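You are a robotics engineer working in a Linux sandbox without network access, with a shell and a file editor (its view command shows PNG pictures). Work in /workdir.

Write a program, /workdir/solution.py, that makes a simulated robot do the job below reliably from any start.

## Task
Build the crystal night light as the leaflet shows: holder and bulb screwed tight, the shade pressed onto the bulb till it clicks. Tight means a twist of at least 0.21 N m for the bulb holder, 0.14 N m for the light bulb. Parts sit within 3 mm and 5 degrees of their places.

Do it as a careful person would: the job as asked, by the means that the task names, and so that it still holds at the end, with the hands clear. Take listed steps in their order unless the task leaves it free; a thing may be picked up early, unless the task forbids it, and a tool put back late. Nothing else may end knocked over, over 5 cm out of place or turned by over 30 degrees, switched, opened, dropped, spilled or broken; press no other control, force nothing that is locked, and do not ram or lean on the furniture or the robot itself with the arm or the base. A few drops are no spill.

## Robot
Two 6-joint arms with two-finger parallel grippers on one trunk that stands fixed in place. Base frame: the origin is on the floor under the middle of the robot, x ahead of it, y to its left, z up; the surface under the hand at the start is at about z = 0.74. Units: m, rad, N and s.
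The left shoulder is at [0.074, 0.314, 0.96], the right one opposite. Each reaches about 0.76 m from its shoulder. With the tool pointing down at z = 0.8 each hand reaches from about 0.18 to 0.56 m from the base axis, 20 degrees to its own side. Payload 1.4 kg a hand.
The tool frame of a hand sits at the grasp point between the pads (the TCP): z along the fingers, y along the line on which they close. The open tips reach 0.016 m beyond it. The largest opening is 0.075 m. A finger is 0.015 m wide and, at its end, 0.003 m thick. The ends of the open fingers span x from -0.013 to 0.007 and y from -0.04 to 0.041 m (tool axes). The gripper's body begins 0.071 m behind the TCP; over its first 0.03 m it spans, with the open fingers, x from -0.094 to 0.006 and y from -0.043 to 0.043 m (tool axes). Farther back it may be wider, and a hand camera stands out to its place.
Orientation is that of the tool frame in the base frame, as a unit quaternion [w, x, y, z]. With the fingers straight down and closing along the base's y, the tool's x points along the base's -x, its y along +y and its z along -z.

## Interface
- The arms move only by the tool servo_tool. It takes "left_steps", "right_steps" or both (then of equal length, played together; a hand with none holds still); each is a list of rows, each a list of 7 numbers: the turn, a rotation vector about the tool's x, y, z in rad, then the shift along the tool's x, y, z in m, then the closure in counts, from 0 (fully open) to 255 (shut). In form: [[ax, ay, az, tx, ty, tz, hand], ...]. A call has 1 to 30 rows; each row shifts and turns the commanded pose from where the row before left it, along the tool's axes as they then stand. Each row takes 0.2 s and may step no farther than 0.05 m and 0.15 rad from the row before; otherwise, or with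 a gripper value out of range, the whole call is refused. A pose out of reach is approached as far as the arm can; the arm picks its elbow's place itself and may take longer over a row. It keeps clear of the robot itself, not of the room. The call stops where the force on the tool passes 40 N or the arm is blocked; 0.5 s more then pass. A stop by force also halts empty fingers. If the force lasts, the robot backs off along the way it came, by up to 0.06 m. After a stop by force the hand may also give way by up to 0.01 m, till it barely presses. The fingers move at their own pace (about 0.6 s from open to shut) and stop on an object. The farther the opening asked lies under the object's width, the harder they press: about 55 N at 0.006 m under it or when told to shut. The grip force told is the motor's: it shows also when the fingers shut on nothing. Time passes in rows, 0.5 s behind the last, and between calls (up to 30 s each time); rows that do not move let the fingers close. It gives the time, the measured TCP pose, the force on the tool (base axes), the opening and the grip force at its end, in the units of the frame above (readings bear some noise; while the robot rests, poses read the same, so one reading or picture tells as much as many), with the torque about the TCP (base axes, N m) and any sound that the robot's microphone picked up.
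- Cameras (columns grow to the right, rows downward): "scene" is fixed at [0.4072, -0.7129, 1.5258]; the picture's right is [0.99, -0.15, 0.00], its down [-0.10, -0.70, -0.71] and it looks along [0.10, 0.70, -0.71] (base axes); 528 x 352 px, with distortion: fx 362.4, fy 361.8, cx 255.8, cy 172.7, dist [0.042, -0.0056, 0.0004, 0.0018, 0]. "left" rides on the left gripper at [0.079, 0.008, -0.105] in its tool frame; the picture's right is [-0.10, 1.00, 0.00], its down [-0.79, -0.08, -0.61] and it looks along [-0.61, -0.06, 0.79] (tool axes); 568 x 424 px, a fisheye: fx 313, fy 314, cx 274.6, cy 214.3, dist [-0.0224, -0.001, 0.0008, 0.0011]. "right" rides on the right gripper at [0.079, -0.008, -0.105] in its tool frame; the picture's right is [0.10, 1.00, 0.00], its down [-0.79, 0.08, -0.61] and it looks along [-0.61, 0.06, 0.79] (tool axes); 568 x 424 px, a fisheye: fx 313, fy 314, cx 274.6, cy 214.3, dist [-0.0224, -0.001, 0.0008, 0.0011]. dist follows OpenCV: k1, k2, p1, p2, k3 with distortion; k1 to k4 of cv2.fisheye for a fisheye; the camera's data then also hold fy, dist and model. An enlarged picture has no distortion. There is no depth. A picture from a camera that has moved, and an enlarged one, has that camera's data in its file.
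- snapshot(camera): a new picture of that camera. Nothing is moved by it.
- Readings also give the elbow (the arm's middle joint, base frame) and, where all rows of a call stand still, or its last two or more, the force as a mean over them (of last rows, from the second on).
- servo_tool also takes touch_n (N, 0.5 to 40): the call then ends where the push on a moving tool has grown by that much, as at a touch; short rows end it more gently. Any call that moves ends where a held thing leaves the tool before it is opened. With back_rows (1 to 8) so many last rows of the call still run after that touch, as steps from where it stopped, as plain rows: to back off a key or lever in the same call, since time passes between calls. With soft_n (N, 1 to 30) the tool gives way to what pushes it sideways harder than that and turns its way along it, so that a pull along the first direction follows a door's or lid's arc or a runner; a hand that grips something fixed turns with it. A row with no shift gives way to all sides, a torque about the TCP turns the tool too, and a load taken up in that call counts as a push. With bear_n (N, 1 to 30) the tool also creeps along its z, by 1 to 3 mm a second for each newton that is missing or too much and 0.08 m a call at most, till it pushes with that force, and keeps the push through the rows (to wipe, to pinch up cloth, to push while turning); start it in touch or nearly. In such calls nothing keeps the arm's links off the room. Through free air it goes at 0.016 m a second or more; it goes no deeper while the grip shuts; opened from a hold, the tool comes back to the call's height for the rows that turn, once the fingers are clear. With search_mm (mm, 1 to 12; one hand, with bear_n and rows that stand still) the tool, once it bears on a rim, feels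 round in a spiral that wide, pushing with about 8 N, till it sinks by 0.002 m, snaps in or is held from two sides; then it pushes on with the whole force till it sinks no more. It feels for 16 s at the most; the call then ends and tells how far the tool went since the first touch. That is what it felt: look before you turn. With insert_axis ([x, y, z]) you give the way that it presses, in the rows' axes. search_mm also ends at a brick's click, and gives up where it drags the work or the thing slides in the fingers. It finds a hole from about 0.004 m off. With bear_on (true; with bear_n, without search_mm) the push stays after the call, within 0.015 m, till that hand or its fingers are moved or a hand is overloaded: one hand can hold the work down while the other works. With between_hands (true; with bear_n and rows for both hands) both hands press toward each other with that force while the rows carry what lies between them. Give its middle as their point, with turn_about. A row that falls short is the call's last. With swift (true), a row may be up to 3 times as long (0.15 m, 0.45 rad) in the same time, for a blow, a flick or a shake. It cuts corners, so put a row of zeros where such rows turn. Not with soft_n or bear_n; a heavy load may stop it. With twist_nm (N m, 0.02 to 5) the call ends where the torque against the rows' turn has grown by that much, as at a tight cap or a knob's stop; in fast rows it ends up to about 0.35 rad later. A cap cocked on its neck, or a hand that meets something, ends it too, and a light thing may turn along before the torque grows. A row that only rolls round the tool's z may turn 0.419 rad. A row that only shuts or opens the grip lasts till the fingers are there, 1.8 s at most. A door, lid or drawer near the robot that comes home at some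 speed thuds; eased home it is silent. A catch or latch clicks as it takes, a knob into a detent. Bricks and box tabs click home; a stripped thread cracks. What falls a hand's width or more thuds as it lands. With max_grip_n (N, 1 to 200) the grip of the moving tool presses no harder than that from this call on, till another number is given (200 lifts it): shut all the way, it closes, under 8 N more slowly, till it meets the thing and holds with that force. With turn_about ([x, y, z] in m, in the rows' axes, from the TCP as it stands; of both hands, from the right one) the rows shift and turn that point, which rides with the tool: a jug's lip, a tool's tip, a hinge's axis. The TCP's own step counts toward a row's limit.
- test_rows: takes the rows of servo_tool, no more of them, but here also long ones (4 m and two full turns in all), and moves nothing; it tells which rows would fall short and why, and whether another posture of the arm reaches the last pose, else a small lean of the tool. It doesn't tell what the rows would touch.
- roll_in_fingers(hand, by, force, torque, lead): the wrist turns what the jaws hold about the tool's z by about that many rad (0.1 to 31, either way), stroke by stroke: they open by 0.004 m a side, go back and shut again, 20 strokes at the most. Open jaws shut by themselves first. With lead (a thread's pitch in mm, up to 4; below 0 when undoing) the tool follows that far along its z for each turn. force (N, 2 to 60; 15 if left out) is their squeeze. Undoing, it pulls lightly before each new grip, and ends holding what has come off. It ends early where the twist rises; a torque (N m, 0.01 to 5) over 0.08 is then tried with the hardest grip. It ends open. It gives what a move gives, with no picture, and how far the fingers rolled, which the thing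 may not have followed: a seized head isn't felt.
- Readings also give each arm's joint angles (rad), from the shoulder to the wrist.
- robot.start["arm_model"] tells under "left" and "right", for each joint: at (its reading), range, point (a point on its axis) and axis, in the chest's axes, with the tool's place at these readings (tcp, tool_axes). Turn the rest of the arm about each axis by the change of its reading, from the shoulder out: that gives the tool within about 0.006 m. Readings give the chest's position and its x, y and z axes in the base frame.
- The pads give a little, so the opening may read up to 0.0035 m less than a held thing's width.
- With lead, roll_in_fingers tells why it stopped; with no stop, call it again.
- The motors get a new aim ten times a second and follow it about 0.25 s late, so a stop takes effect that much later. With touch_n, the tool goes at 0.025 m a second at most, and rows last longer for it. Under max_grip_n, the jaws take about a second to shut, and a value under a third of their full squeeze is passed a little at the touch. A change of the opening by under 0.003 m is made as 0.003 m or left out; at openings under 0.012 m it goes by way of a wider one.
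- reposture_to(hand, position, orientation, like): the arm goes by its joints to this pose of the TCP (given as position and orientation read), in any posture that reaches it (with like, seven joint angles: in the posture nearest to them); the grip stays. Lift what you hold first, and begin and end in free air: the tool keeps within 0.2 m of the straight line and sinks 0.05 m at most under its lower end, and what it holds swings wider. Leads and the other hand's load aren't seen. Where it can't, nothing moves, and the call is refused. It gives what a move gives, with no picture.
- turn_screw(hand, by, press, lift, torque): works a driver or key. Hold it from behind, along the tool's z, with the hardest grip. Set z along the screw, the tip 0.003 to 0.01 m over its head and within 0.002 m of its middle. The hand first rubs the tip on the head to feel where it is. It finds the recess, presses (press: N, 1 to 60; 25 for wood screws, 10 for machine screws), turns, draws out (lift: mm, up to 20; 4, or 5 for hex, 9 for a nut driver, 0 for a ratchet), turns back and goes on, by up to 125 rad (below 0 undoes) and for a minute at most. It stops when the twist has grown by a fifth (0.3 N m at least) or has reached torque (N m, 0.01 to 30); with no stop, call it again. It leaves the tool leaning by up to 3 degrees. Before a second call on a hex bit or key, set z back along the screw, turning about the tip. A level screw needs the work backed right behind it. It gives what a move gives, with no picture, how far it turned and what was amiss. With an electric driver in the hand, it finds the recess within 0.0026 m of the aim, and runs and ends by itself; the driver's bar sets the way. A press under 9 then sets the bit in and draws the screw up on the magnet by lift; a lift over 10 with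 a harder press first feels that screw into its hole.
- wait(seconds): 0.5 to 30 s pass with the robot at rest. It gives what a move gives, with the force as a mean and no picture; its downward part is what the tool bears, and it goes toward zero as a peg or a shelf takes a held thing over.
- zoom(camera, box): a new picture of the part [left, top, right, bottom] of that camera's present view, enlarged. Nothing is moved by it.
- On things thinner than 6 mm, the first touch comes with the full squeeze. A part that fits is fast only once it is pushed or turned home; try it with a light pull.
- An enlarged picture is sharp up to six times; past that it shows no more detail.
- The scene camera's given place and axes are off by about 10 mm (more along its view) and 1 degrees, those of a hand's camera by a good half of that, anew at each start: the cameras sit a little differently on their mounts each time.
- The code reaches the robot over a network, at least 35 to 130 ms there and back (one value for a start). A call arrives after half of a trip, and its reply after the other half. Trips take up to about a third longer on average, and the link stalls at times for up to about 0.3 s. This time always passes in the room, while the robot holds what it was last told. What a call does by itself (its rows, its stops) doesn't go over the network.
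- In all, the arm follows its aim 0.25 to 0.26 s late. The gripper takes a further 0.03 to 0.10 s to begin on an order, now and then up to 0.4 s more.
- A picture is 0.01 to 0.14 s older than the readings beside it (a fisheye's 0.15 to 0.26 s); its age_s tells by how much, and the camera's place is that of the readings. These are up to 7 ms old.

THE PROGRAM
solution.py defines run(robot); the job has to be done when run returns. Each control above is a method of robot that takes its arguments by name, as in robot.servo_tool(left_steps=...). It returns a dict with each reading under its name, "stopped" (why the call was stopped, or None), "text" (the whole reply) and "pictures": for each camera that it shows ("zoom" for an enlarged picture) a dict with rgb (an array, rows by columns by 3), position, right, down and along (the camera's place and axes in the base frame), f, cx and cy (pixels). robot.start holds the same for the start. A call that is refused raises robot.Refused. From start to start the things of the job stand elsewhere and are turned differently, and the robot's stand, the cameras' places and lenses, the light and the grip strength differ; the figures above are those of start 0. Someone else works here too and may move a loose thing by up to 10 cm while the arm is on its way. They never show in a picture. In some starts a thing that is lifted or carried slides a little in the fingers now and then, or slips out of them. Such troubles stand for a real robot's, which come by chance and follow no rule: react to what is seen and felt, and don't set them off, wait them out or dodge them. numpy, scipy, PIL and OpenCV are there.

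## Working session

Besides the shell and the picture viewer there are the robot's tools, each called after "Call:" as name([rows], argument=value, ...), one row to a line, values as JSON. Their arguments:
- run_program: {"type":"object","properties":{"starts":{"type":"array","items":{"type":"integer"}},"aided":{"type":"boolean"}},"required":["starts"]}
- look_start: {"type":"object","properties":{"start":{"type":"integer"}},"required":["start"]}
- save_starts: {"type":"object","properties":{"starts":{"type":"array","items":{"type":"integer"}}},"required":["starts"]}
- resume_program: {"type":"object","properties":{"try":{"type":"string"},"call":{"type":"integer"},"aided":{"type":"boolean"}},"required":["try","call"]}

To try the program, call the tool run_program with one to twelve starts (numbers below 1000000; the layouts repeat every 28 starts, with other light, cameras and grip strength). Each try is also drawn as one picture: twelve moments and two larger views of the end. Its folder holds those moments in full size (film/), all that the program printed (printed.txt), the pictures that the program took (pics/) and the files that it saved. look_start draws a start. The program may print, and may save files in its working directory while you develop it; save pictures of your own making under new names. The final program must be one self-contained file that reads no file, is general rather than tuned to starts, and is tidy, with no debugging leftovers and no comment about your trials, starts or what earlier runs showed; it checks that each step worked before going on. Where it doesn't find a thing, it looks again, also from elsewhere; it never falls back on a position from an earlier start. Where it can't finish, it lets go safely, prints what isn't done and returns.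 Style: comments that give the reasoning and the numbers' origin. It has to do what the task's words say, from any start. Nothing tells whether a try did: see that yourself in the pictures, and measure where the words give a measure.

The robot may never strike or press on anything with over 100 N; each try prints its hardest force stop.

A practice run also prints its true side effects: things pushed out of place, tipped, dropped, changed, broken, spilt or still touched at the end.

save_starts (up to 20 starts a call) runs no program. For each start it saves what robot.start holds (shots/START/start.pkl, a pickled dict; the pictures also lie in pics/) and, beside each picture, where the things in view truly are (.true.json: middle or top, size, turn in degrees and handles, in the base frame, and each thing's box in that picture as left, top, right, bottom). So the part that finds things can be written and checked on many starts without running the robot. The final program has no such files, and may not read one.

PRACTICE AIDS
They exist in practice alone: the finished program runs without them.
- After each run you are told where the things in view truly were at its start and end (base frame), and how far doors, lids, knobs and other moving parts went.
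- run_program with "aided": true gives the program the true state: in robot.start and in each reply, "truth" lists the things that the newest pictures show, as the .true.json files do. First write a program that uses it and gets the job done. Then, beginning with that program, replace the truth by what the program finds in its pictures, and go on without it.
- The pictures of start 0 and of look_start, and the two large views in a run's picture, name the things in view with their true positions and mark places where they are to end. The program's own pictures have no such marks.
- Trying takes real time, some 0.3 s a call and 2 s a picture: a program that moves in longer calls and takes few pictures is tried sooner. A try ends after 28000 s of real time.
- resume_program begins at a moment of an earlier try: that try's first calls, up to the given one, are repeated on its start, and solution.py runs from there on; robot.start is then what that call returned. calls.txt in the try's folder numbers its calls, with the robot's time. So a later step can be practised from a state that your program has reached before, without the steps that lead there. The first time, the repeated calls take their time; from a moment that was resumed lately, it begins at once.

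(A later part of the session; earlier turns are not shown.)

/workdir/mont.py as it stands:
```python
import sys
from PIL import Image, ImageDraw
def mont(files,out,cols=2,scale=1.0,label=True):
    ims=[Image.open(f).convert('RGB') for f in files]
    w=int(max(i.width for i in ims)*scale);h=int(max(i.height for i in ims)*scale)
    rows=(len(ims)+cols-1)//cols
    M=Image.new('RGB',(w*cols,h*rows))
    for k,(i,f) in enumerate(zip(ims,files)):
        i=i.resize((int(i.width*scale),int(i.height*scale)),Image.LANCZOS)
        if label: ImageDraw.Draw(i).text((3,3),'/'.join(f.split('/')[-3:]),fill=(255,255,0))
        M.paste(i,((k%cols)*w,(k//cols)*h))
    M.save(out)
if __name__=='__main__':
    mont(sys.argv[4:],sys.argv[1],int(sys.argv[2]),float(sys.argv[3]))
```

View /workdir/v/a.png

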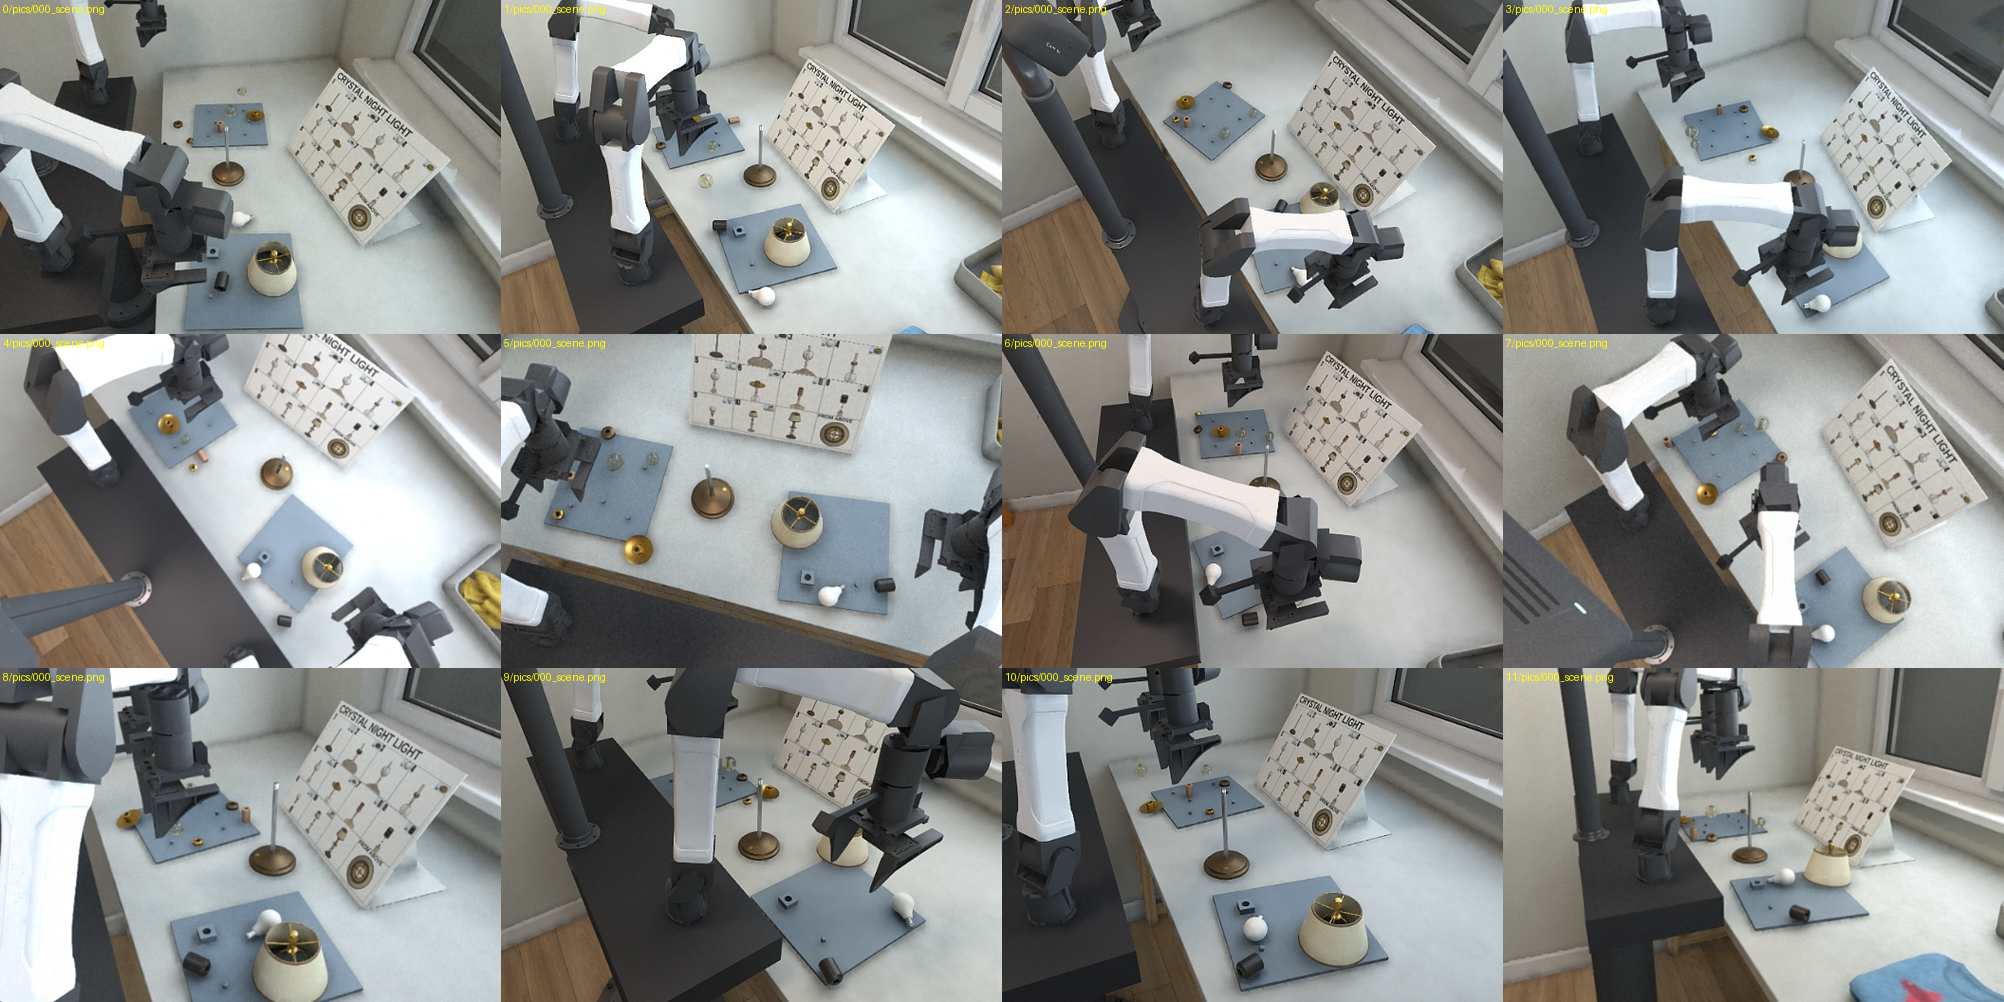

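View /workdir/v/b.png

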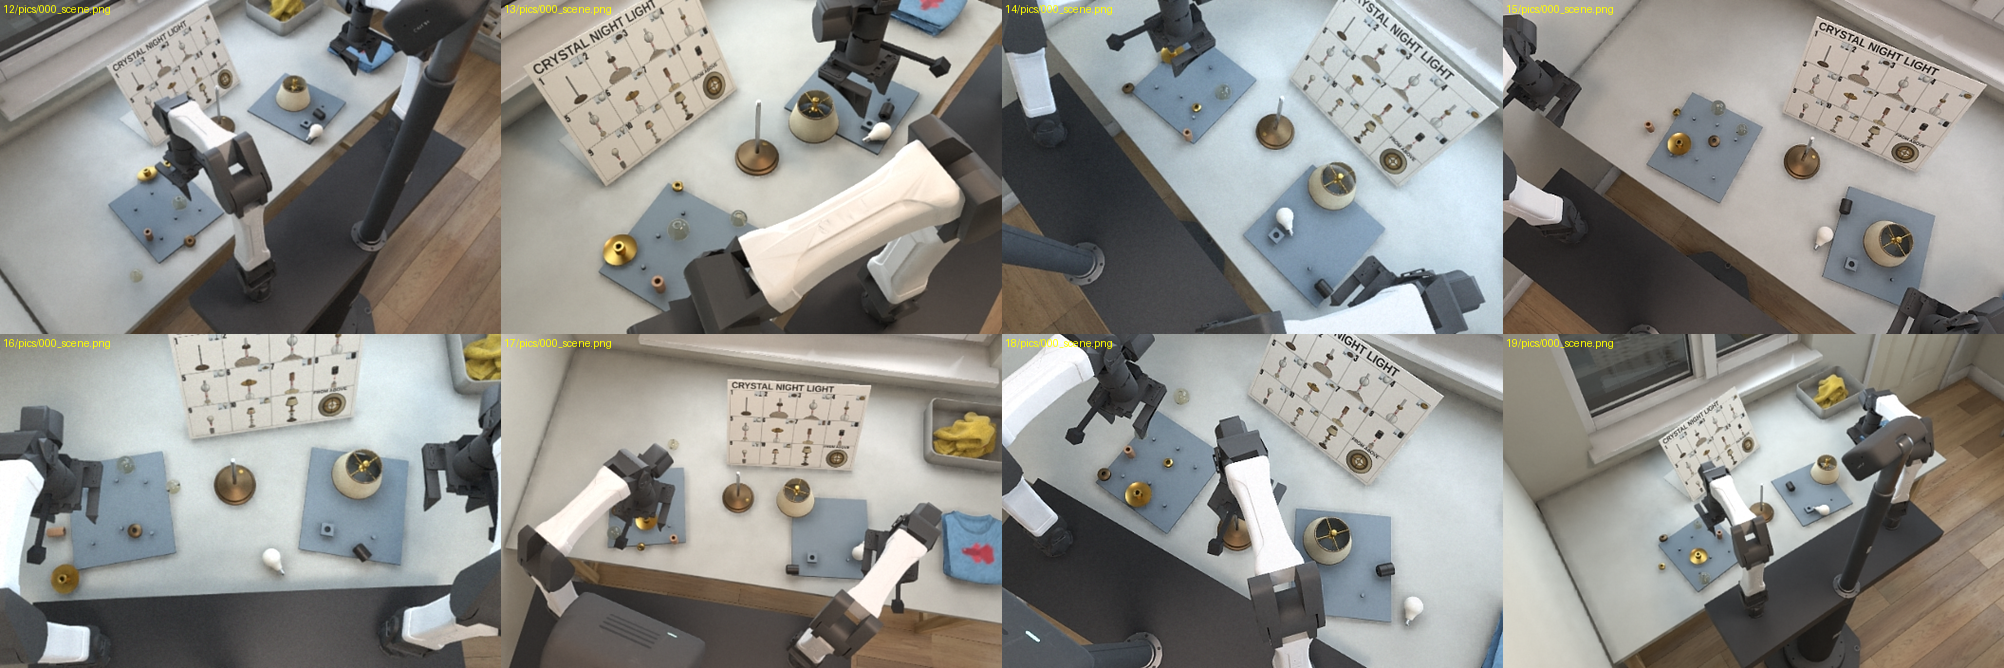

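```bash
cd /workdir; python3 -c "
import numpy, scipy, cv2, PIL; print(numpy.__version__, scipy.__version__, cv2.__version__, PIL.__version__)
"; pip list 2>/dev/null | head -30; free -g; cat > kin0.py <<'EOF'
import pickle, numpy as np
from scipy.spatial.transform import Rotation as Rot
np.set_printoptions(precision=4,suppress=True,linewidth=160)
def zero(m):
    pts=np.array(m['point']);ax=np.array(m['axis']);at=np.array(m['at']);tcp=np.array(m['tcp']);R=np.array(m['tool_axes']).T
    for i in range(7):
        if i==2: continue
        r=Rot.from_rotvec(-at[i]*ax[i]/np.linalg.norm(ax[i])).as_matrix()
        pts[i+1:]=(pts[i+1:]-pts[i])@r.T+pts[i]; ax[i+1:]=ax[i+1:]@r.T; tcp=r@(tcp-pts[i])+pts[i]; R=r@R
    return pts,ax,tcp,R
for s in [0,1,7]:
    st=pickle.load(open(f'shots/{s}/start.pkl','rb'))
    for h in ['left','right']:
        p,a,t,R=zero(st['arm_model'][h])
        print(s,h,st['chest position'],st[h+'_position'],st['arm_model'][h]['tcp'],st[h+'_joint angles'],st['arm_model'][h]['at'])
        if s==0: print(np.c_[p,a]);print(R)
        print(t)
for s in range(20):
    st=pickle.load(open(f'shots/{s}/start.pkl','rb'))
    P=st['pictures']
    print(s,st['chest position'][2],st['left_position'],st['right_position'],P['scene']['position'],P['scene']['f'],P['scene']['rgb'].shape[:2],P['left']['f'],P['left']['cx'],P['left']['cy'],P['left']['rgb'].shape[:2],P['left'].get('model'),P['right']['f'])
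EOF
python3 kin0.py
```

```text
2.3.5 1.16.1 4.12.0 12.3.0
               total        used        free      shared  buff/cache   available
Mem:               3           0           3           0           0           3
Swap:              0           0           0
0 left [-0.0, -0.0, 0.9601] [0.2204, 0.5087, 0.9646] [0.2205, 0.5087, 0.0047] [-0.791, 0.08, 0.0, 1.805, 1.258, 1.581, -0.78] [-0.79046, 0.08046, 0.0, 1.80432, 1.25786, 1.58197, -0.77929]
[[ 0.06    0.3    -0.0409  0.      0.     -1.    ]
 [ 0.08    0.3     0.     -0.      1.      0.    ]
 [ 0.08    0.3     0.      0.      0.      0.    ]
 [ 0.08    0.3     0.264  -0.      1.     -0.    ]
 [ 0.0199  0.2999  0.5089 -0.      1.      0.    ]
 [-0.0196  0.3     0.583  -1.     -0.     -0.    ]
 [ 0.0199  0.2648  0.583  -0.      1.     -0.0001]]
[[ 1.     -0.0001  0.    ]
 [ 0.      0.0001 -1.    ]
 [ 0.0001  1.      0.0001]]
[0.0638 0.1338 0.5829]
0 right [-0.0, -0.0, 0.9601] [0.2931, -0.4115, 0.9632] [0.2931, -0.4115, 0.0031] [-0.375, 0.12, 0.0, 1.77, 1.271, 1.587, -0.363] [-0.37577, 0.1199, 0.0, 1.76924, 1.2699, 1.58633, -0.36285]
[[ 0.06   -0.3    -0.0409  0.      0.      1.    ]
 [ 0.08   -0.3     0.      0.0001  1.      0.    ]
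 [ 0.08   -0.3     0.      0.      0.      0.    ]
 [ 0.08   -0.3     0.264   0.0001  1.     -0.    ]
 [ 0.02   -0.2999  0.509   0.0001  1.     -0.    ]
 [-0.0195 -0.3     0.583   1.     -0.0002  0.    ]
 [ 0.02   -0.2647  0.583   0.0002  1.      0.    ]]
[[ 1.     -0.      0.0002]
 [-0.0002  0.0001  1.    ]
 [-0.     -1.      0.    ]]
[ 0.064  -0.1338  0.5829]
1 left [-0.0002, -0.0, 0.96] [0.2944, 0.1532, 0.9675] [0.2945, 0.1531, 0.0077] [0.478, 0.164, 0.0, 1.698, 1.279, 1.555, 0.468] [0.47874, 0.16371, 0.0, 1.69803, 1.27915, 1.55579, 0.46705]
[0.064  0.1338 0.583 ]
1 right [-0.0002, -0.0, 0.96] [0.2485, -0.1067, 1.0253] [0.2484, -0.1067, 0.0655] [0.688, 0.129, 0.0, 1.508, 1.503, 1.555, 0.668] [0.68731, 0.12898, 0.0, 1.50814, 1.50273, 1.55544, 0.66864]
[ 0.064  -0.1337  0.583 ]
7 left [-0.0001, -0.0, 0.9601] [0.3119, 0.3696, 0.997] [0.3118, 0.3694, 0.037] [-0.22, 0.122, 0.0, 1.63, 1.391, 1.585, -0.241] [-0.21939, 0.122, 0.0, 1.62944, 1.39155, 1.58511, -0.24103]
[0.0641 0.1337 0.583 ]
7 right [-0.0001, -0.0, 0.9601] [0.2657, 0.0403, 0.9689] [0.2656, 0.0402, 0.009] [0.934, 0.614, 0.0, 1.065, 1.461, 1.557, 0.911] [0.9341, 0.61436, 0.0, 1.06483, 1.45997, 1.55736, 0.91019]
[ 0.0639 -0.1337  0.583 ]
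0 0.9601 [0.2204, 0.5087, 0.9646] [0.2931, -0.4115, 0.9632] [ 0.4072 -0.7129  1.5258] 362.4 (352, 528) 313.0 274.6 214.3 (424, 568) fisheye 313.0
1 0.96 [0.2944, 0.1532, 0.9675] [0.2485, -0.1067, 1.0253] [-0.0227 -0.9557  1.68  ] 477.9 (352, 528) 313.0 274.6 214.3 (424, 568) fisheye 313.0
2 0.9598 [0.2226, 0.4952, 1.0255] [0.2877, -0.4175, 0.9638] [-0.0124 -0.623   1.9507] 477.9 (352, 528) 313.0 274.6 214.3 (424, 568) fisheye 313.0
3 0.9599 [0.3166, 0.2393, 1.0289] [0.2831, -0.4329, 1.0005] [ 0.0308 -0.7911  1.8562] 472.4 (352, 528) 313.0 274.6 214.3 (424, 568) fisheye 313.0
4 0.9601 [0.3208, 0.2919, 0.9677] [0.3095, -0.3727, 0.9649] [ 0.1983 -0.1055  1.7862] 359.9 (352, 528) 313.0 274.6 214.3 (424, 568) fisheye 313.0
5 0.9599 [0.2934, 0.341, 0.9676] [0.3079, -0.3713, 0.9653] [ 0.0857 -0.0648  1.7644] 476.5 (352, 528) 313.0 274.6 214.3 (424, 568) fisheye 313.0
6 0.96 [0.3381, 0.253, 0.9678] [0.2996, -0.3964, 0.9647] [ 0.2382 -0.6211  1.5683] 358.4 (352, 528) 313.0 274.6 214.3 (424, 568) fisheye 313.0
7 0.9601 [0.3119, 0.3696, 0.997] [0.2657, 0.0403, 0.9689] [ 0.1335 -0.1125  1.8658] 417.2 (352, 528) 313.0 274.6 214.3 (424, 568) fisheye 313.0
8 0.9599 [0.2912, 0.269, 0.9671] [0.2691, 0.0147, 0.9692] [ 0.1496 -0.5997  1.3484] 467.1 (352, 528) 313.0 274.6 214.3 (424, 568) fisheye 313.0
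9 0.9599 [0.3038, 0.1365, 0.9678] [0.2709, -0.4578, 0.97] [-0.092  -0.7534  1.3883] 411.3 (352, 528) 313.0 274.6 214.3 (424, 568) fisheye 313.0
10 0.96 [0.3366, 0.2053, 0.9678] [0.3053, -0.1289, 0.9912] [ 0.1322 -0.8906  1.3216] 454.2 (352, 528) 313.0 274.6 214.3 (424, 568) fisheye 313.0
11 0.96 [0.2872, 0.1722, 0.9983] [0.2639, -0.0582, 1.0137] [-0.0658 -1.1542  1.2524] 477.9 (352, 528) 313.0 274.6 214.3 (424, 568) fisheye 313.0
12 0.9601 [0.3142, 0.2401, 0.9673] [0.2948, -0.4077, 0.964] [-0.2123  0.6026  1.9055] 477.9 (352, 528) 313.0 274.6 214.3 (424, 568) fisheye 313.0
13 0.96 [0.1551, 0.5338, 0.965] [0.2704, 0.0139, 0.9687] [0.0779 0.634  1.6141] 477.9 (352, 528) 313.0 274.6 214.3 (424, 568) fisheye 313.0
14 0.9601 [0.3596, 0.2198, 0.9674] [0.2841, -0.4286, 0.9655] [ 0.1593 -0.2747  1.7499] 427.1 (352, 528) 313.0 274.6 214.3 (424, 568) fisheye 313.0
15 0.96 [0.2436, 0.4847, 0.9643] [0.2805, -0.4404, 0.9662] [ 0.184  -0.1247  1.8288] 420.6 (352, 528) 313.0 274.6 214.3 (424, 568) fisheye 313.0
16 0.9601 [0.3115, 0.3174, 0.9672] [0.2993, -0.3955, 0.992] [ 0.1371 -0.0063  1.8126] 470.8 (352, 528) 313.0 274.6 214.3 (424, 568) fisheye 313.0
17 0.96 [0.3037, 0.1372, 1.0153] [0.2622, -0.4599, 1.0091] [-0.0228 -0.1395  2.1121] 477.9 (352, 528) 313.0 274.6 214.3 (424, 568) fisheye 313.0
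18 0.96 [0.3357, 0.2551, 1.002] [0.2703, -0.0392, 0.9678] [ 0.0974 -0.1746  1.8399] 464.9 (352, 528) 313.0 274.6 214.3 (424, 568) fisheye 313.0
19 0.96 [0.2952, 0.262, 1.0069] [0.2998, -0.3933, 0.9665] [-0.4141  0.6225  2.2757] 477.9 (352, 528) 313.0 274.6 214.3 (424, 568) fisheye 313.0
```

```bash
cd /workdir
cat > kin.py <<'EOF'
import numpy as np
from scipy.spatial.transform import Rotation as Rot
PTS=np.array([[.06,.3,-.0409],[.08,.3,0],[.08,.3,.264],[.02,.3,.509],[-.0195,.3,.583],[.02,.2648,.583]])+[0,0,.96]
AX=np.array([[0,0,-1.],[0,1,0],[0,1,0],[0,1,0],[-1,0,0],[0,1,0]])
TCP=np.array([.064,.1338,.583+.96]); R0=np.array([[1.,0,0],[0,0,-1],[0,1,0]])
LO=np.array([-2.58309,-1.53589,0.03491,-1.53589,0.03491,-2.05949]);HI=np.array([3.01942,2.05949,3.05433,1.53589,3.10669,2.05949])
M=np.diag([1.,-1,1])
def rot(a,t):
    K=np.array([[0,-a[2],a[1]],[a[2],0,-a[0]],[-a[1],a[0],0]]);return np.eye(3)+np.sin(t)*K+(1-np.cos(t))*K@K
def fk(q,hand='left',full=False):
    R=np.eye(3);t=np.zeros(3);P=[];A=[]
    for i in range(6):
        P.append(R@PTS[i]+t);A.append(R@AX[i])
        r=rot(AX[i],q[i]); t=R@(PTS[i]-r@PTS[i])+t; R=R@r
    p=R@TCP+t;Rt=R@R0;P=np.array(P);A=np.array(A)
    if hand=='right': p=M@p;Rt=M@Rt@M;P=P@M;A=-A@M
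    return (p,Rt,P,A) if full else (p,Rt)
def ik(p,R,q0,hand='left',n=60,margin=0.0):
    q=np.array(q0,float)
    for _ in range(n):
        pp,RR,P,A=fk(q,hand,True)
        e=np.r_[p-pp,0.2*Rot.from_matrix(R@RR.T).as_rotvec()]
        if np.linalg.norm(e)<1e-5: break
        J=np.r_[np.cross(A,pp-P).T,0.2*A.T]
        dq=np.linalg.solve(J.T@J+1e-5*np.eye(6),J.T@e)
        q=np.clip(q+dq*min(1,0.4/np.abs(dq).max()),LO+margin,HI-margin)
    return q,np.linalg.norm(e)
if __name__=='__main__':
    import pickle
    for s in [0,1,7]:
        st=pickle.load(open(f'shots/{s}/start.pkl','rb'))
        for h in ['left','right']:
            q=np.delete(st[h+'_joint angles'],2);p,R=fk(q,h)
            w=st[h+'_orientation'];Rr=Rot.from_quat([*w[1:],w[0]]).as_matrix()
            print(p-st[h+'_position'],Rot.from_matrix(R@Rr.T).as_rotvec())
EOF
python3 kin.py
cat > solution.py <<'EOF'
import numpy as np, pickle, time
from scipy.spatial.transform import Rotation as Rot
np.set_printoptions(precision=4,suppress=True,linewidth=160)
def pose(r,h):
    w=r[h+'_orientation'];return np.array(r[h+'_position']),Rot.from_quat([*w[1:],w[0]]).as_matrix()
def run(robot):
    r=robot.start
    def show(tag,r):
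        print(tag,r['time'],r['left_position'],r['left_orientation'],r['left_contact_force'],r['left_gripper_width'],r['stopped'],list(r.get('pictures',{}).keys()),round(time.time()-t0,2))
    t0=time.time()
    show('start',r)
    for i in range(3):
        r=robot.servo_tool(left_steps=[[0,0,0,0,0,0,0]]);show('zero',r)
    print(r['text'])
    for d in [(0.04,0,0),(-0.04,0,0),(0,0.04,0),(0,-0.04,0),(0,0,0.04),(0,0,-0.04)]:
        r=robot.servo_tool(left_steps=[[0,0,0,*d,0]]);show(str(d),r)
        r=robot.wait(seconds=0.5);show('wait',r)
    for d in [(0.001,0,0)]*6+[(-0.001,0,0)]*8+[(0,0.001,0)]*6+[(0,-0.001,0)]*8+[(0,0,0.001)]*6+[(0,0,-0.001)]*8:
        r=robot.servo_tool(left_steps=[[0,0,0,*d,0]]);show(str(d),r)
    r=robot.snapshot(camera='left');print(r['text'],list(r.keys()),time.time()-t0)
    r=robot.zoom(camera='left',box=[200,150,300,250]);print(r['text'],{k:v for k,v in r['pictures']['zoom'].items() if k!='rgb'},r['pictures']['zoom']['rgb'].shape,time.time()-t0)
    r=robot.test_rows(left_steps=[[0,0,0,-0.5,0,0,0]]);print(r)
EOF
```

```text
[-6.94708070e-05 -1.44469609e-04  6.73585247e-05] [0.00022217 0.00020916 0.00099263]
[-4.11172822e-04  2.25316024e-04 -9.45947607e-05] [-9.99087057e-05  1.94746324e-03  1.50538071e-04]
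[ 2.27925152e-04 -6.18708245e-05  2.01811813e-04] [-0.00032241  0.00068471  0.00199137]
[-0.00025619  0.00010631  0.00036346] [-7.03988146e-04  6.61094064e-04  2.07116427e-05]
[-1.30606077e-04 -1.20669985e-04 -7.06592191e-05] [-0.0004837   0.00061386  0.00099436]
[-0.00028332 -0.00023441  0.00032408] [-4.04381272e-04  3.65327179e-05 -9.85636100e-04]
```

Call:
run_program(starts=[0])

```text
start 0: the program ran to its end; ended at 50 s after 60 calls; force stops 0; side effects: none; picture: runs/003_start0/film.png
truly, at the start (base frame, m): night light foot middle [0.462, 0.001, 0.838], turned -28.0 degrees; bronze collar middle [0.309, 0.271, 0.746], turned 84.0 degrees; large crystal ball middle [0.505, 0.295, 0.769], turned 93.0 degrees; brass bead middle [0.348, 0.17, 0.75], turned -96.0 degrees; small crystal ball middle [0.567, 0.428, 0.758], turned 89.0 degrees; drip dish middle [0.594, 0.269, 0.759], turned 88.0 degrees; candle sleeve middle [0.459, 0.206, 0.767], turned 9.0 degrees; bulb holder middle [0.406, -0.357, 0.763], turned 60.0 degrees; light bulb middle [0.481, -0.183, 0.756], turned -77.0 degrees; small lampshade middle [0.529, -0.346, 0.795], turned -84.0 degrees; lampshade board middle [0.458, -0.345, 0.751], turned -97.0 degrees; folded blue t-shirt middle [0.465, -0.76, 0.771], turned -89.0 degrees; folded blue t-shirt middle [0.475, -0.756, 0.75], turned -91.0 degrees; crystal ball board middle [0.495, 0.247, 0.749], turned -96.0 degrees
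truly, at the end (base frame, m): night light foot middle [0.462, 0.001, 0.838], turned -28.0 degrees; bronze collar middle [0.309, 0.271, 0.746], turned 84.0 degrees; large crystal ball middle [0.505, 0.295, 0.769], turned 93.0 degrees; brass bead middle [0.348, 0.17, 0.75], turned -96.0 degrees; small crystal ball middle [0.567, 0.428, 0.758], turned 89.0 degrees; drip dish middle [0.594, 0.269, 0.759], turned 88.0 degrees; candle sleeve middle [0.459, 0.206, 0.767], turned 9.0 degrees; bulb holder middle [0.406, -0.357, 0.763], turned 60.0 degrees; light bulb middle [0.481, -0.183, 0.756], turned -77.0 degrees; small lampshade middle [0.529, -0.346, 0.795], turned -84.0 degrees; lampshade board middle [0.458, -0.345, 0.751], turned -97.0 degrees; folded blue t-shirt middle [0.465, -0.76, 0.771], turned -89.0 degrees; crystal ball board middle [0.495, 0.247, 0.749], turned -96.0 degrees; folded blue t-shirt middle [0.475, -0.756, 0.75], turned -91.0 degrees
[-0.003, -0.004, 1.0, 0.006] [-0.1, 0.6, -0.2] 0.0751 None [] 26.42
(0, -0.001, 0) 37.5 [0.2223, 0.5106, 0.9642] [-0.003, -0.004, 1.0, 0.006] [-0.8, 0.6, 0.5] 0.0751 None [] 27.02
(0, 0, 0.001) 38.3 [0.2225, 0.5105, 0.9641] [-0.002, -0.004, 1.0, 0.006] [-0.6, 1.0, 0.6] 0.0751 None [] 27.53
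(0, 0, 0.001) 39.1 [0.2225, 0.5105, 0.9641] [-0.002, -0.004, 1.0, 0.006] [0.6, 1.5, 0.4] 0.0751 None [] 28.28
(0, 0, 0.001) 40.0 [0.223, 0.5101, 0.9639] [-0.002, -0.004, 1.0, 0.006] [-0.1, 0.6, 0.6] 0.0751 None [] 28.81
(0, 0, 0.001) 40.8 [0.2231, 0.5101, 0.9638] [-0.002, -0.004, 1.0, 0.006] [-0.3, 1.1, 0.8] 0.0751 None [] 29.38
(0, 0, 0.001) 41.9 [0.2228, 0.5098, 0.9632] [-0.003, -0.004, 1.0, 0.005] [0.2, 0.0, 0.5] 0.0751 None [] 29.96
(0, 0, 0.001) 42.7 [0.2221, 0.5092, 0.9624] [-0.003, -0.004, 1.0, 0.004] [-0.2, 0.4, 1.4] 0.0751 None [] 30.63
(0, 0, -0.001) 43.5 [0.2224, 0.5093, 0.9618] [-0.003, -0.004, 1.0, 0.005] [-0.5, 0.6, 1.3] 0.0751 None [] 31.15
(0, 0, -0.001) 44.5 [0.2224, 0.5091, 0.9618] [-0.003, -0.004, 1.0, 0.004] [-1.4, -0.1, -0.5] 0.0751 None [] 32.15
(0, 0, -0.001) 45.3 [0.2224, 0.509, 0.9618] [-0.003, -0.004, 1.0, 0.004] [0.2, -0.1, 0.0] 0.0751 None [] 32.73
(0, 0, -0.001) 46.2 [0.2223, 0.5089, 0.9619] [-0.003, -0.004, 1.0, 0.004] [0.8, 0.3, -0.5] 0.0751 None [] 33.32
(0, 0, -0.001) 47.0 [0.2223, 0.5089, 0.9619] [-0.003, -0.004, 1.0, 0.004] [-0.4, 0.0, 0.0] 0.0751 None [] 33.84
(0, 0, -0.001) 47.8 [0.2222, 0.5088, 0.962] [-0.003, -0.004, 1.0, 0.004] [0.0, 0.5, -0.5] 0.0751 None [] 34.61
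(0, 0, -0.001) 48.7 [0.2217, 0.5079, 0.9621] [-0.005, -0.004, 1.0, 0.003] [-0.7, 0.5, -0.9] 0.0751 None [] 35.14
(0, 0, -0.001) 49.5 [0.2208, 0.5072, 0.9624] [-0.007, -0.003, 1.0, 0.001] [-0.4, 0.1, -0.6] 0.0751 None [] 35.72
taken ['stopped', 'text', 'taken', 'pictures'] 36.52720618247986
5.50 times; it has an f, cx and cy of its own {'position': array([0.1429, 0.5138, 1.0677]), 'right': array([ 0.09  ,  0.996 , -0.0026]), 'down': array([ 0.7974, -0.0705,  0.5994]), 'along': array([ 0.5968, -0.056 , -0.8005]), 'f': 1722.7, 'cx': 425.4, 'cy': 366.2, 'age_s': 0.202} (568, 568, 3) 37.106547355651855
{'stopped': None, 'text': 'left hand would fall short: row 1 (row 1: joint 4 at its end (1 is at the shoulder); short by 0.311 m and 0.0 rad; no clear posture reaches the last pose from here)', 'left hand would fall short': 'row 1 (row 1: joint 4 at its end (1 is at the shoulder); short by 0.311 m and 0.0 rad; no clear posture reaches the last pose from here)', 'pictures': {}}
```

```bash
cd /workdir; head -68 runs/003_start0/printed.txt | cut -c1-170; ls runs runs/003_start0/pics
```

```text
start 0.0 [0.2204, 0.5087, 0.9646] [-0.004, -0.005, 1.0, 0.003] [0.2, -0.5, -0.6] 0.0751 None ['scene', 'right', 'left'] 0.0
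zero 0.8 [0.2204, 0.5087, 0.9646] [-0.004, -0.005, 1.0, 0.003] [0.0, 0.5, 0.2] 0.0751 None [] 0.59
zero 1.6 [0.2204, 0.5087, 0.9646] [-0.004, -0.005, 1.0, 0.003] [-0.1, -0.7, -0.2] 0.0751 None [] 1.13
zero 2.5 [0.2204, 0.5087, 0.9646] [-0.004, -0.005, 1.0, 0.003] [-0.7, -0.7, 0.1] 0.0751 None [] 1.78
time: 2.5
left_position: [0.2204, 0.5087, 0.9646]
left_orientation: [-0.004, -0.005, 1.0, 0.003]
left_contact_force: [-0.7, -0.7, 0.1]
left_mean force: [-0.04, -0.23, 0.2]
left_torque: [-0.02, 0.02, -0.01]
left_gripper_width: 0.0751
left_grasp_force: 0.0
left_joint angles: [-0.791, 0.08, 0.0, 1.805, 1.258, 1.583, -0.778]
left_elbow: [0.089, 0.3289, 1.2231]
right_position: [0.293, -0.4115, 0.9632]
right_orientation: [-0.011, 0.006, 1.0, -0.004]
right_contact_force: [-0.3, -0.2, 0.1]
right_mean force: [0.24, -0.24, 0.08]
right_torque: [0.03, -0.04, -0.01]
right_gripper_width: 0.0751
right_grasp_force: 0.0
right_joint angles: [-0.375, 0.12, 0.0, 1.77, 1.271, 1.587, -0.363]
right_elbow: [0.108, -0.319, 1.222]
left joints allow a turn about the tool's z of: [1.222, -2.967]
chest position: [-0.0, -0.0, 0.9601]
chest axes: [[1.0, 0.0, 0.0], [0.0, 1.0, 0.0], [0.0, 0.0, 1.0]]
(0.04, 0, 0) 3.3 [0.1844, 0.5093, 0.9673] [-0.003, -0.018, 1.0, 0.006] [0.0, 0.2, 1.0] 0.0751 None [] 2.34
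wait 4.4 [0.1835, 0.5097, 0.9675] [-0.003, -0.01, 1.0, 0.007] [1.2, 0.5, 0.1] 0.0751 None [] 3.04
(-0.04, 0, 0) 5.3 [0.215, 0.5075, 0.9643] [-0.008, 0.006, 1.0, 0.001] [-1.1, -1.6, -0.8] 0.0751 None [] 3.58
wait 6.4 [0.2157, 0.5065, 0.9648] [-0.007, -0.002, 1.0, 0.001] [-1.2, -1.6, 0.4] 0.0751 None [] 4.54
(0, 0.04, 0) 7.2 [0.2194, 0.5443, 0.9652] [-0.005, -0.016, 1.0, 0.004] [-0.2, -0.2, -1.0] 0.0751 None [] 5.01
wait 8.3 [0.2194, 0.5452, 0.9653] [-0.005, -0.009, 1.0, 0.004] [-0.7, -2.4, -1.4] 0.0751 None [] 5.79
(0, -0.04, 0) 9.2 [0.224, 0.5149, 0.9647] [-0.006, 0.005, 1.0, 0.002] [0.8, 1.2, 1.5] 0.0751 None [] 6.33
wait 10.3 [0.224, 0.5136, 0.9655] [-0.005, -0.002, 1.0, 0.002] [1.4, 1.0, 0.6] 0.0751 None [] 7.07
(0, 0, 0.04) 11.1 [0.216, 0.5067, 0.9304] [-0.014, -0.002, 1.0, -0.005] [0.0, 0.1, -0.4] 0.0751 None [] 7.71
wait 12.3 [0.2211, 0.5123, 0.929] [-0.003, -0.003, 1.0, 0.006] [1.0, 0.2, 1.3] 0.0751 None [] 8.6
(0, 0, -0.04) 13.1 [0.2249, 0.515, 0.957] [-0.002, -0.002, 1.0, 0.007] [1.3, 0.7, 0.0] 0.0751 None [] 9.14
wait 14.2 [0.2198, 0.5094, 0.958] [-0.012, -0.002, 1.0, -0.003] [0.6, -0.6, -1.9] 0.0751 None [] 10.05
(0.001, 0, 0) 15.1 [0.2198, 0.5096, 0.958] [-0.011, -0.002, 1.0, -0.003] [0.2, 1.7, -0.1] 0.0751 None [] 10.68
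(0.001, 0, 0) 15.9 [0.2194, 0.5103, 0.9588] [-0.01, -0.004, 1.0, -0.003] [0.4, 0.8, -0.1] 0.0751 None [] 11.29
(0.001, 0, 0) 16.7 [0.2191, 0.5105, 0.9597] [-0.009, -0.003, 1.0, -0.001] [1.3, 0.9, 0.2] 0.0751 None [] 12.05
(0.001, 0, 0) 17.6 [0.2189, 0.5105, 0.9606] [-0.008, -0.003, 1.0, 0.0] [0.4, 1.8, -0.3] 0.0751 None [] 12.64
(0.001, 0, 0) 18.4 [0.2188, 0.5107, 0.9611] [-0.007, -0.004, 1.0, 0.001] [1.5, 0.6, -0.9] 0.0751 None [] 13.15
(0.001, 0, 0) 19.2 [0.2188, 0.5105, 0.962] [-0.005, -0.004, 1.0, 0.003] [1.6, 0.9, 0.1] 0.0751 None [] 13.92
(-0.001, 0, 0) 20.0 [0.2189, 0.5105, 0.9622] [-0.005, -0.004, 1.0, 0.003] [1.7, 0.7, 0.3] 0.0751 None [] 14.5
(-0.001, 0, 0) 20.9 [0.2189, 0.5105, 0.9621] [-0.005, -0.004, 1.0, 0.003] [1.0, 0.8, 0.4] 0.0751 None [] 15.11
(-0.001, 0, 0) 21.7 [0.2191, 0.5103, 0.9621] [-0.005, -0.003, 1.0, 0.003] [0.6, 0.1, 0.1] 0.0751 None [] 15.64
(-0.001, 0, 0) 22.5 [0.2194, 0.5099, 0.9622] [-0.005, -0.003, 1.0, 0.002] [-0.4, -0.5, -0.8] 0.0751 None [] 16.46
(-0.001, 0, 0) 23.4 [0.2198, 0.5096, 0.9622] [-0.005, -0.003, 1.0, 0.003] [-0.2, 0.1, -0.3] 0.0751 None [] 17.02
(-0.001, 0, 0) 24.2 [0.2198, 0.5097, 0.9622] [-0.005, -0.003, 1.0, 0.003] [-0.1, -0.2, -0.4] 0.0751 None [] 17.58
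(-0.001, 0, 0) 25.0 [0.2199, 0.5098, 0.9623] [-0.005, -0.002, 1.0, 0.003] [-0.7, -1.1, -0.8] 0.0751 None [] 18.08
(-0.001, 0, 0) 25.8 [0.22, 0.5096, 0.9623] [-0.005, -0.003, 1.0, 0.003] [-0.1, -0.4, -1.5] 0.0751 None [] 18.84
(0, 0.001, 0) 26.7 [0.22, 0.5097, 0.9623] [-0.005, -0.003, 1.0, 0.003] [-0.7, -0.2, -0.9] 0.0751 None [] 19.37
(0, 0.001, 0) 27.5 [0.2201, 0.5098, 0.9624] [-0.005, -0.003, 1.0, 0.003] [-1.5, -1.0, -0.5] 0.0751 None [] 20.13
(0, 0.001, 0) 28.3 [0.22, 0.51, 0.9625] [-0.005, -0.003, 1.0, 0.003] [-1.3, -1.3, -1.4] 0.0751 None [] 20.81
(0, 0.001, 0) 29.1 [0.2199, 0.5106, 0.9624] [-0.004, -0.004, 1.0, 0.003] [-1.4, -1.7, -1.0] 0.0751 None [] 21.31
(0, 0.001, 0) 30.0 [0.2201, 0.511, 0.9628] [-0.004, -0.004, 1.0, 0.004] [-1.2, -1.0, -1.7] 0.0751 None [] 21.78
(0, 0.001, 0) 30.8 [0.2205, 0.512, 0.9639] [-0.002, -0.005, 1.0, 0.005] [-1.0, -0.9, -0.6] 0.0751 None [] 22.34
(0, -0.001, 0) 31.6 [0.2206, 0.512, 0.9639] [-0.002, -0.005, 1.0, 0.005] [-0.4, -1.6, -1.2] 0.0751 None [] 23.01
(0, -0.001, 0) 32.5 [0.2209, 0.5118, 0.9639] [-0.002, -0.005, 1.0, 0.005] [-1.0, -0.8, -0.8] 0.0751 None [] 23.47
(0, -0.001, 0) 33.3 [0.2211, 0.5117, 0.964] [-0.002, -0.004, 1.0, 0.005] [-0.9, -0.7, -0.7] 0.0751 None [] 24.06
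(0, -0.001, 0) 34.1 [0.2214, 0.5115, 0.964] [-0.003, -0.004, 1.0, 0.005] [-1.6, -0.8, -0.6] 0.0751 None [] 24.77
(0, -0.001, 0) 34.9 [0.2214, 0.5115, 0.9641] [-0.003, -0.004, 1.0, 0.005] [-0.2, -0.6, -0.3] 0.0751 None [] 25.3
(0, -0.001, 0) 35.8 [0.2216, 0.5114, 0.9641] [-0.003, -0.004, 1.0, 0.006] [-0.1, 0.6, 0.0] 0.0751 None [] 25.82
(0, -0.001, 0) 36.6 [0.2216, 0.5113, 0.9641] [-0.003, -0.004, 1.0, 0.006] [-0.1, 0.6, -0.2] 0.0751 None [] 26.42
(0, -0.001, 0) 37.5 [0.2223, 0.5106, 0.9642] [-0.003, -0.004, 1.0, 0.006] [-0.8, 0.6, 0.5] 0.0751 None [] 27.02
(0, 0, 0.001) 38.3 [0.2225, 0.5105, 0.9641] [-0.002, -0.004, 1.0, 0.006] [-0.6, 1.0, 0.6] 0.0751 None [] 27.53
(0, 0, 0.001) 39.1 [0.2225, 0.5105, 0.9641] [-0.002, -0.004, 1.0, 0.006] [0.6, 1.5, 0.4] 0.0751 None [] 28.28
runs:
001_start0
003_start0

runs/003_start0/pics:
000_left.json
000_left.png
000_right.json
000_right.png
000_scene.json
000_scene.png
067_left.json
067_left.png
068_zoom.json
068_zoom.png
```

```bash
cd /workdir; mkdir -p src; cat > src/x0.py <<'EOF'
import numpy as np, pickle, time
from scipy.spatial.transform import Rotation as Rot
np.set_printoptions(precision=4,suppress=True,linewidth=160)
def pose(r,h):
    w=r[h+'_orientation'];return np.array(r[h+'_position']),Rot.from_quat([*w[1:],w[0]]).as_matrix()
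def rv(v): return Rot.from_rotvec(v).as_matrix()
DOWN=np.diag([-1.,1,-1])
def ori(yaw=0,pitch=0,roll=0):
    return rv([0,0,np.radians(yaw)])@DOWN@rv([0,np.radians(pitch),0])@rv([np.radians(roll),0,0])
LOG=[]
class Arm:
    def __init__(s,robot,h):
        s.robot=robot;s.h=h;s.p,s.R=pose(robot.start,h);s.g=0;s.r=robot.start
    def rows(s,p,R,step=0.04,turn=0.14):
        d=p-s.p;a=Rot.from_matrix(s.R.T@R).as_rotvec()
        n=int(max(1,np.ceil(np.linalg.norm(d)/step),np.ceil(np.linalg.norm(a)/turn)))
        rows=[]
        for i in range(n):
            rows.append([*(a/n),*(s.R.T@d/n),s.g]);s.R=s.R@rv(a/n)
        s.p=np.array(p,float);return rows
    def go(s,p,R,still=3,**kw):
        rows=s.rows(np.array(p,float),R)+[[0]*6+[s.g]]*still
        for i in range(0,len(rows),30):
            s.r=s.robot.servo_tool(**{s.h+'_steps':[[float(x) for x in r] for r in rows[i:i+30]]},**kw)
            if s.r['stopped']: print('STOP',s.r['stopped'])
        pm,Rm=pose(s.r,s.h)
        print(s.h,s.r['time'],s.p,(pm-s.p)*1000,np.degrees(Rot.from_matrix(Rm@s.R.T).as_rotvec()),s.r[s.h+'_contact_force'],s.r[s.h+'_joint angles'])
        LOG.append(('move',s.h,s.p.copy(),s.R.copy(),{k:v for k,v in s.r.items() if k!='pictures'}))
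    def snap(s):
        r=s.robot.snapshot(camera=s.h);LOG.append(('pic',s.h,r['pictures'][s.h],{k:v for k,v in s.r.items() if k!='pictures'}));return r
EOF
cat > src/e1.py <<'EOF'
def run(robot):
    L=Arm(robot,'left');R=Arm(robot,'right')
    T={t['name']:t for t in robot.start['truth']}
    b=np.array(T['crystal ball board']['centre'])
    R.go([0.25,-0.45,1.02],ori(0))
    rng=np.random.default_rng(1)
    for (dx,dy,z,yaw,pitch,roll) in [(-.08,0,1.0,0,10,0),(-.08,0,.95,0,10,0),(-.08,0,.9,0,10,0),(-.12,0,.86,0,0,0),(-.05,0,.95,0,25,0),(-.12,0,.95,0,-10,0),(-.1,0.08,.95,-30,10,0),(0,0.1,.95,-70,10,0),(-.08,-.05,.95,30,10,0),(0,-.08,.98,70,10,0),(-.08,0,.95,0,10,0),(-.08,0.08,.95,0,10,20),(-.08,-0.08,.98,0,10,-20),(-.08,0,.95,0,10,0),(-.16,0,.95,0,0,0),(-.0,0,.95,0,10,0),(-.1,-.15,1.0,0,10,0),(-.1,.15,1.0,0,10,0),(-.08,0,.95,0,10,0)]:
        L.go([b[0]+dx,b[1]+dy,z],ori(yaw,pitch,roll));L.snap()
    pickle.dump((LOG,robot.start['truth']),open('log.pkl','wb'))
EOF
cat src/x0.py src/e1.py > solution.py
```

```text
(no output)
```

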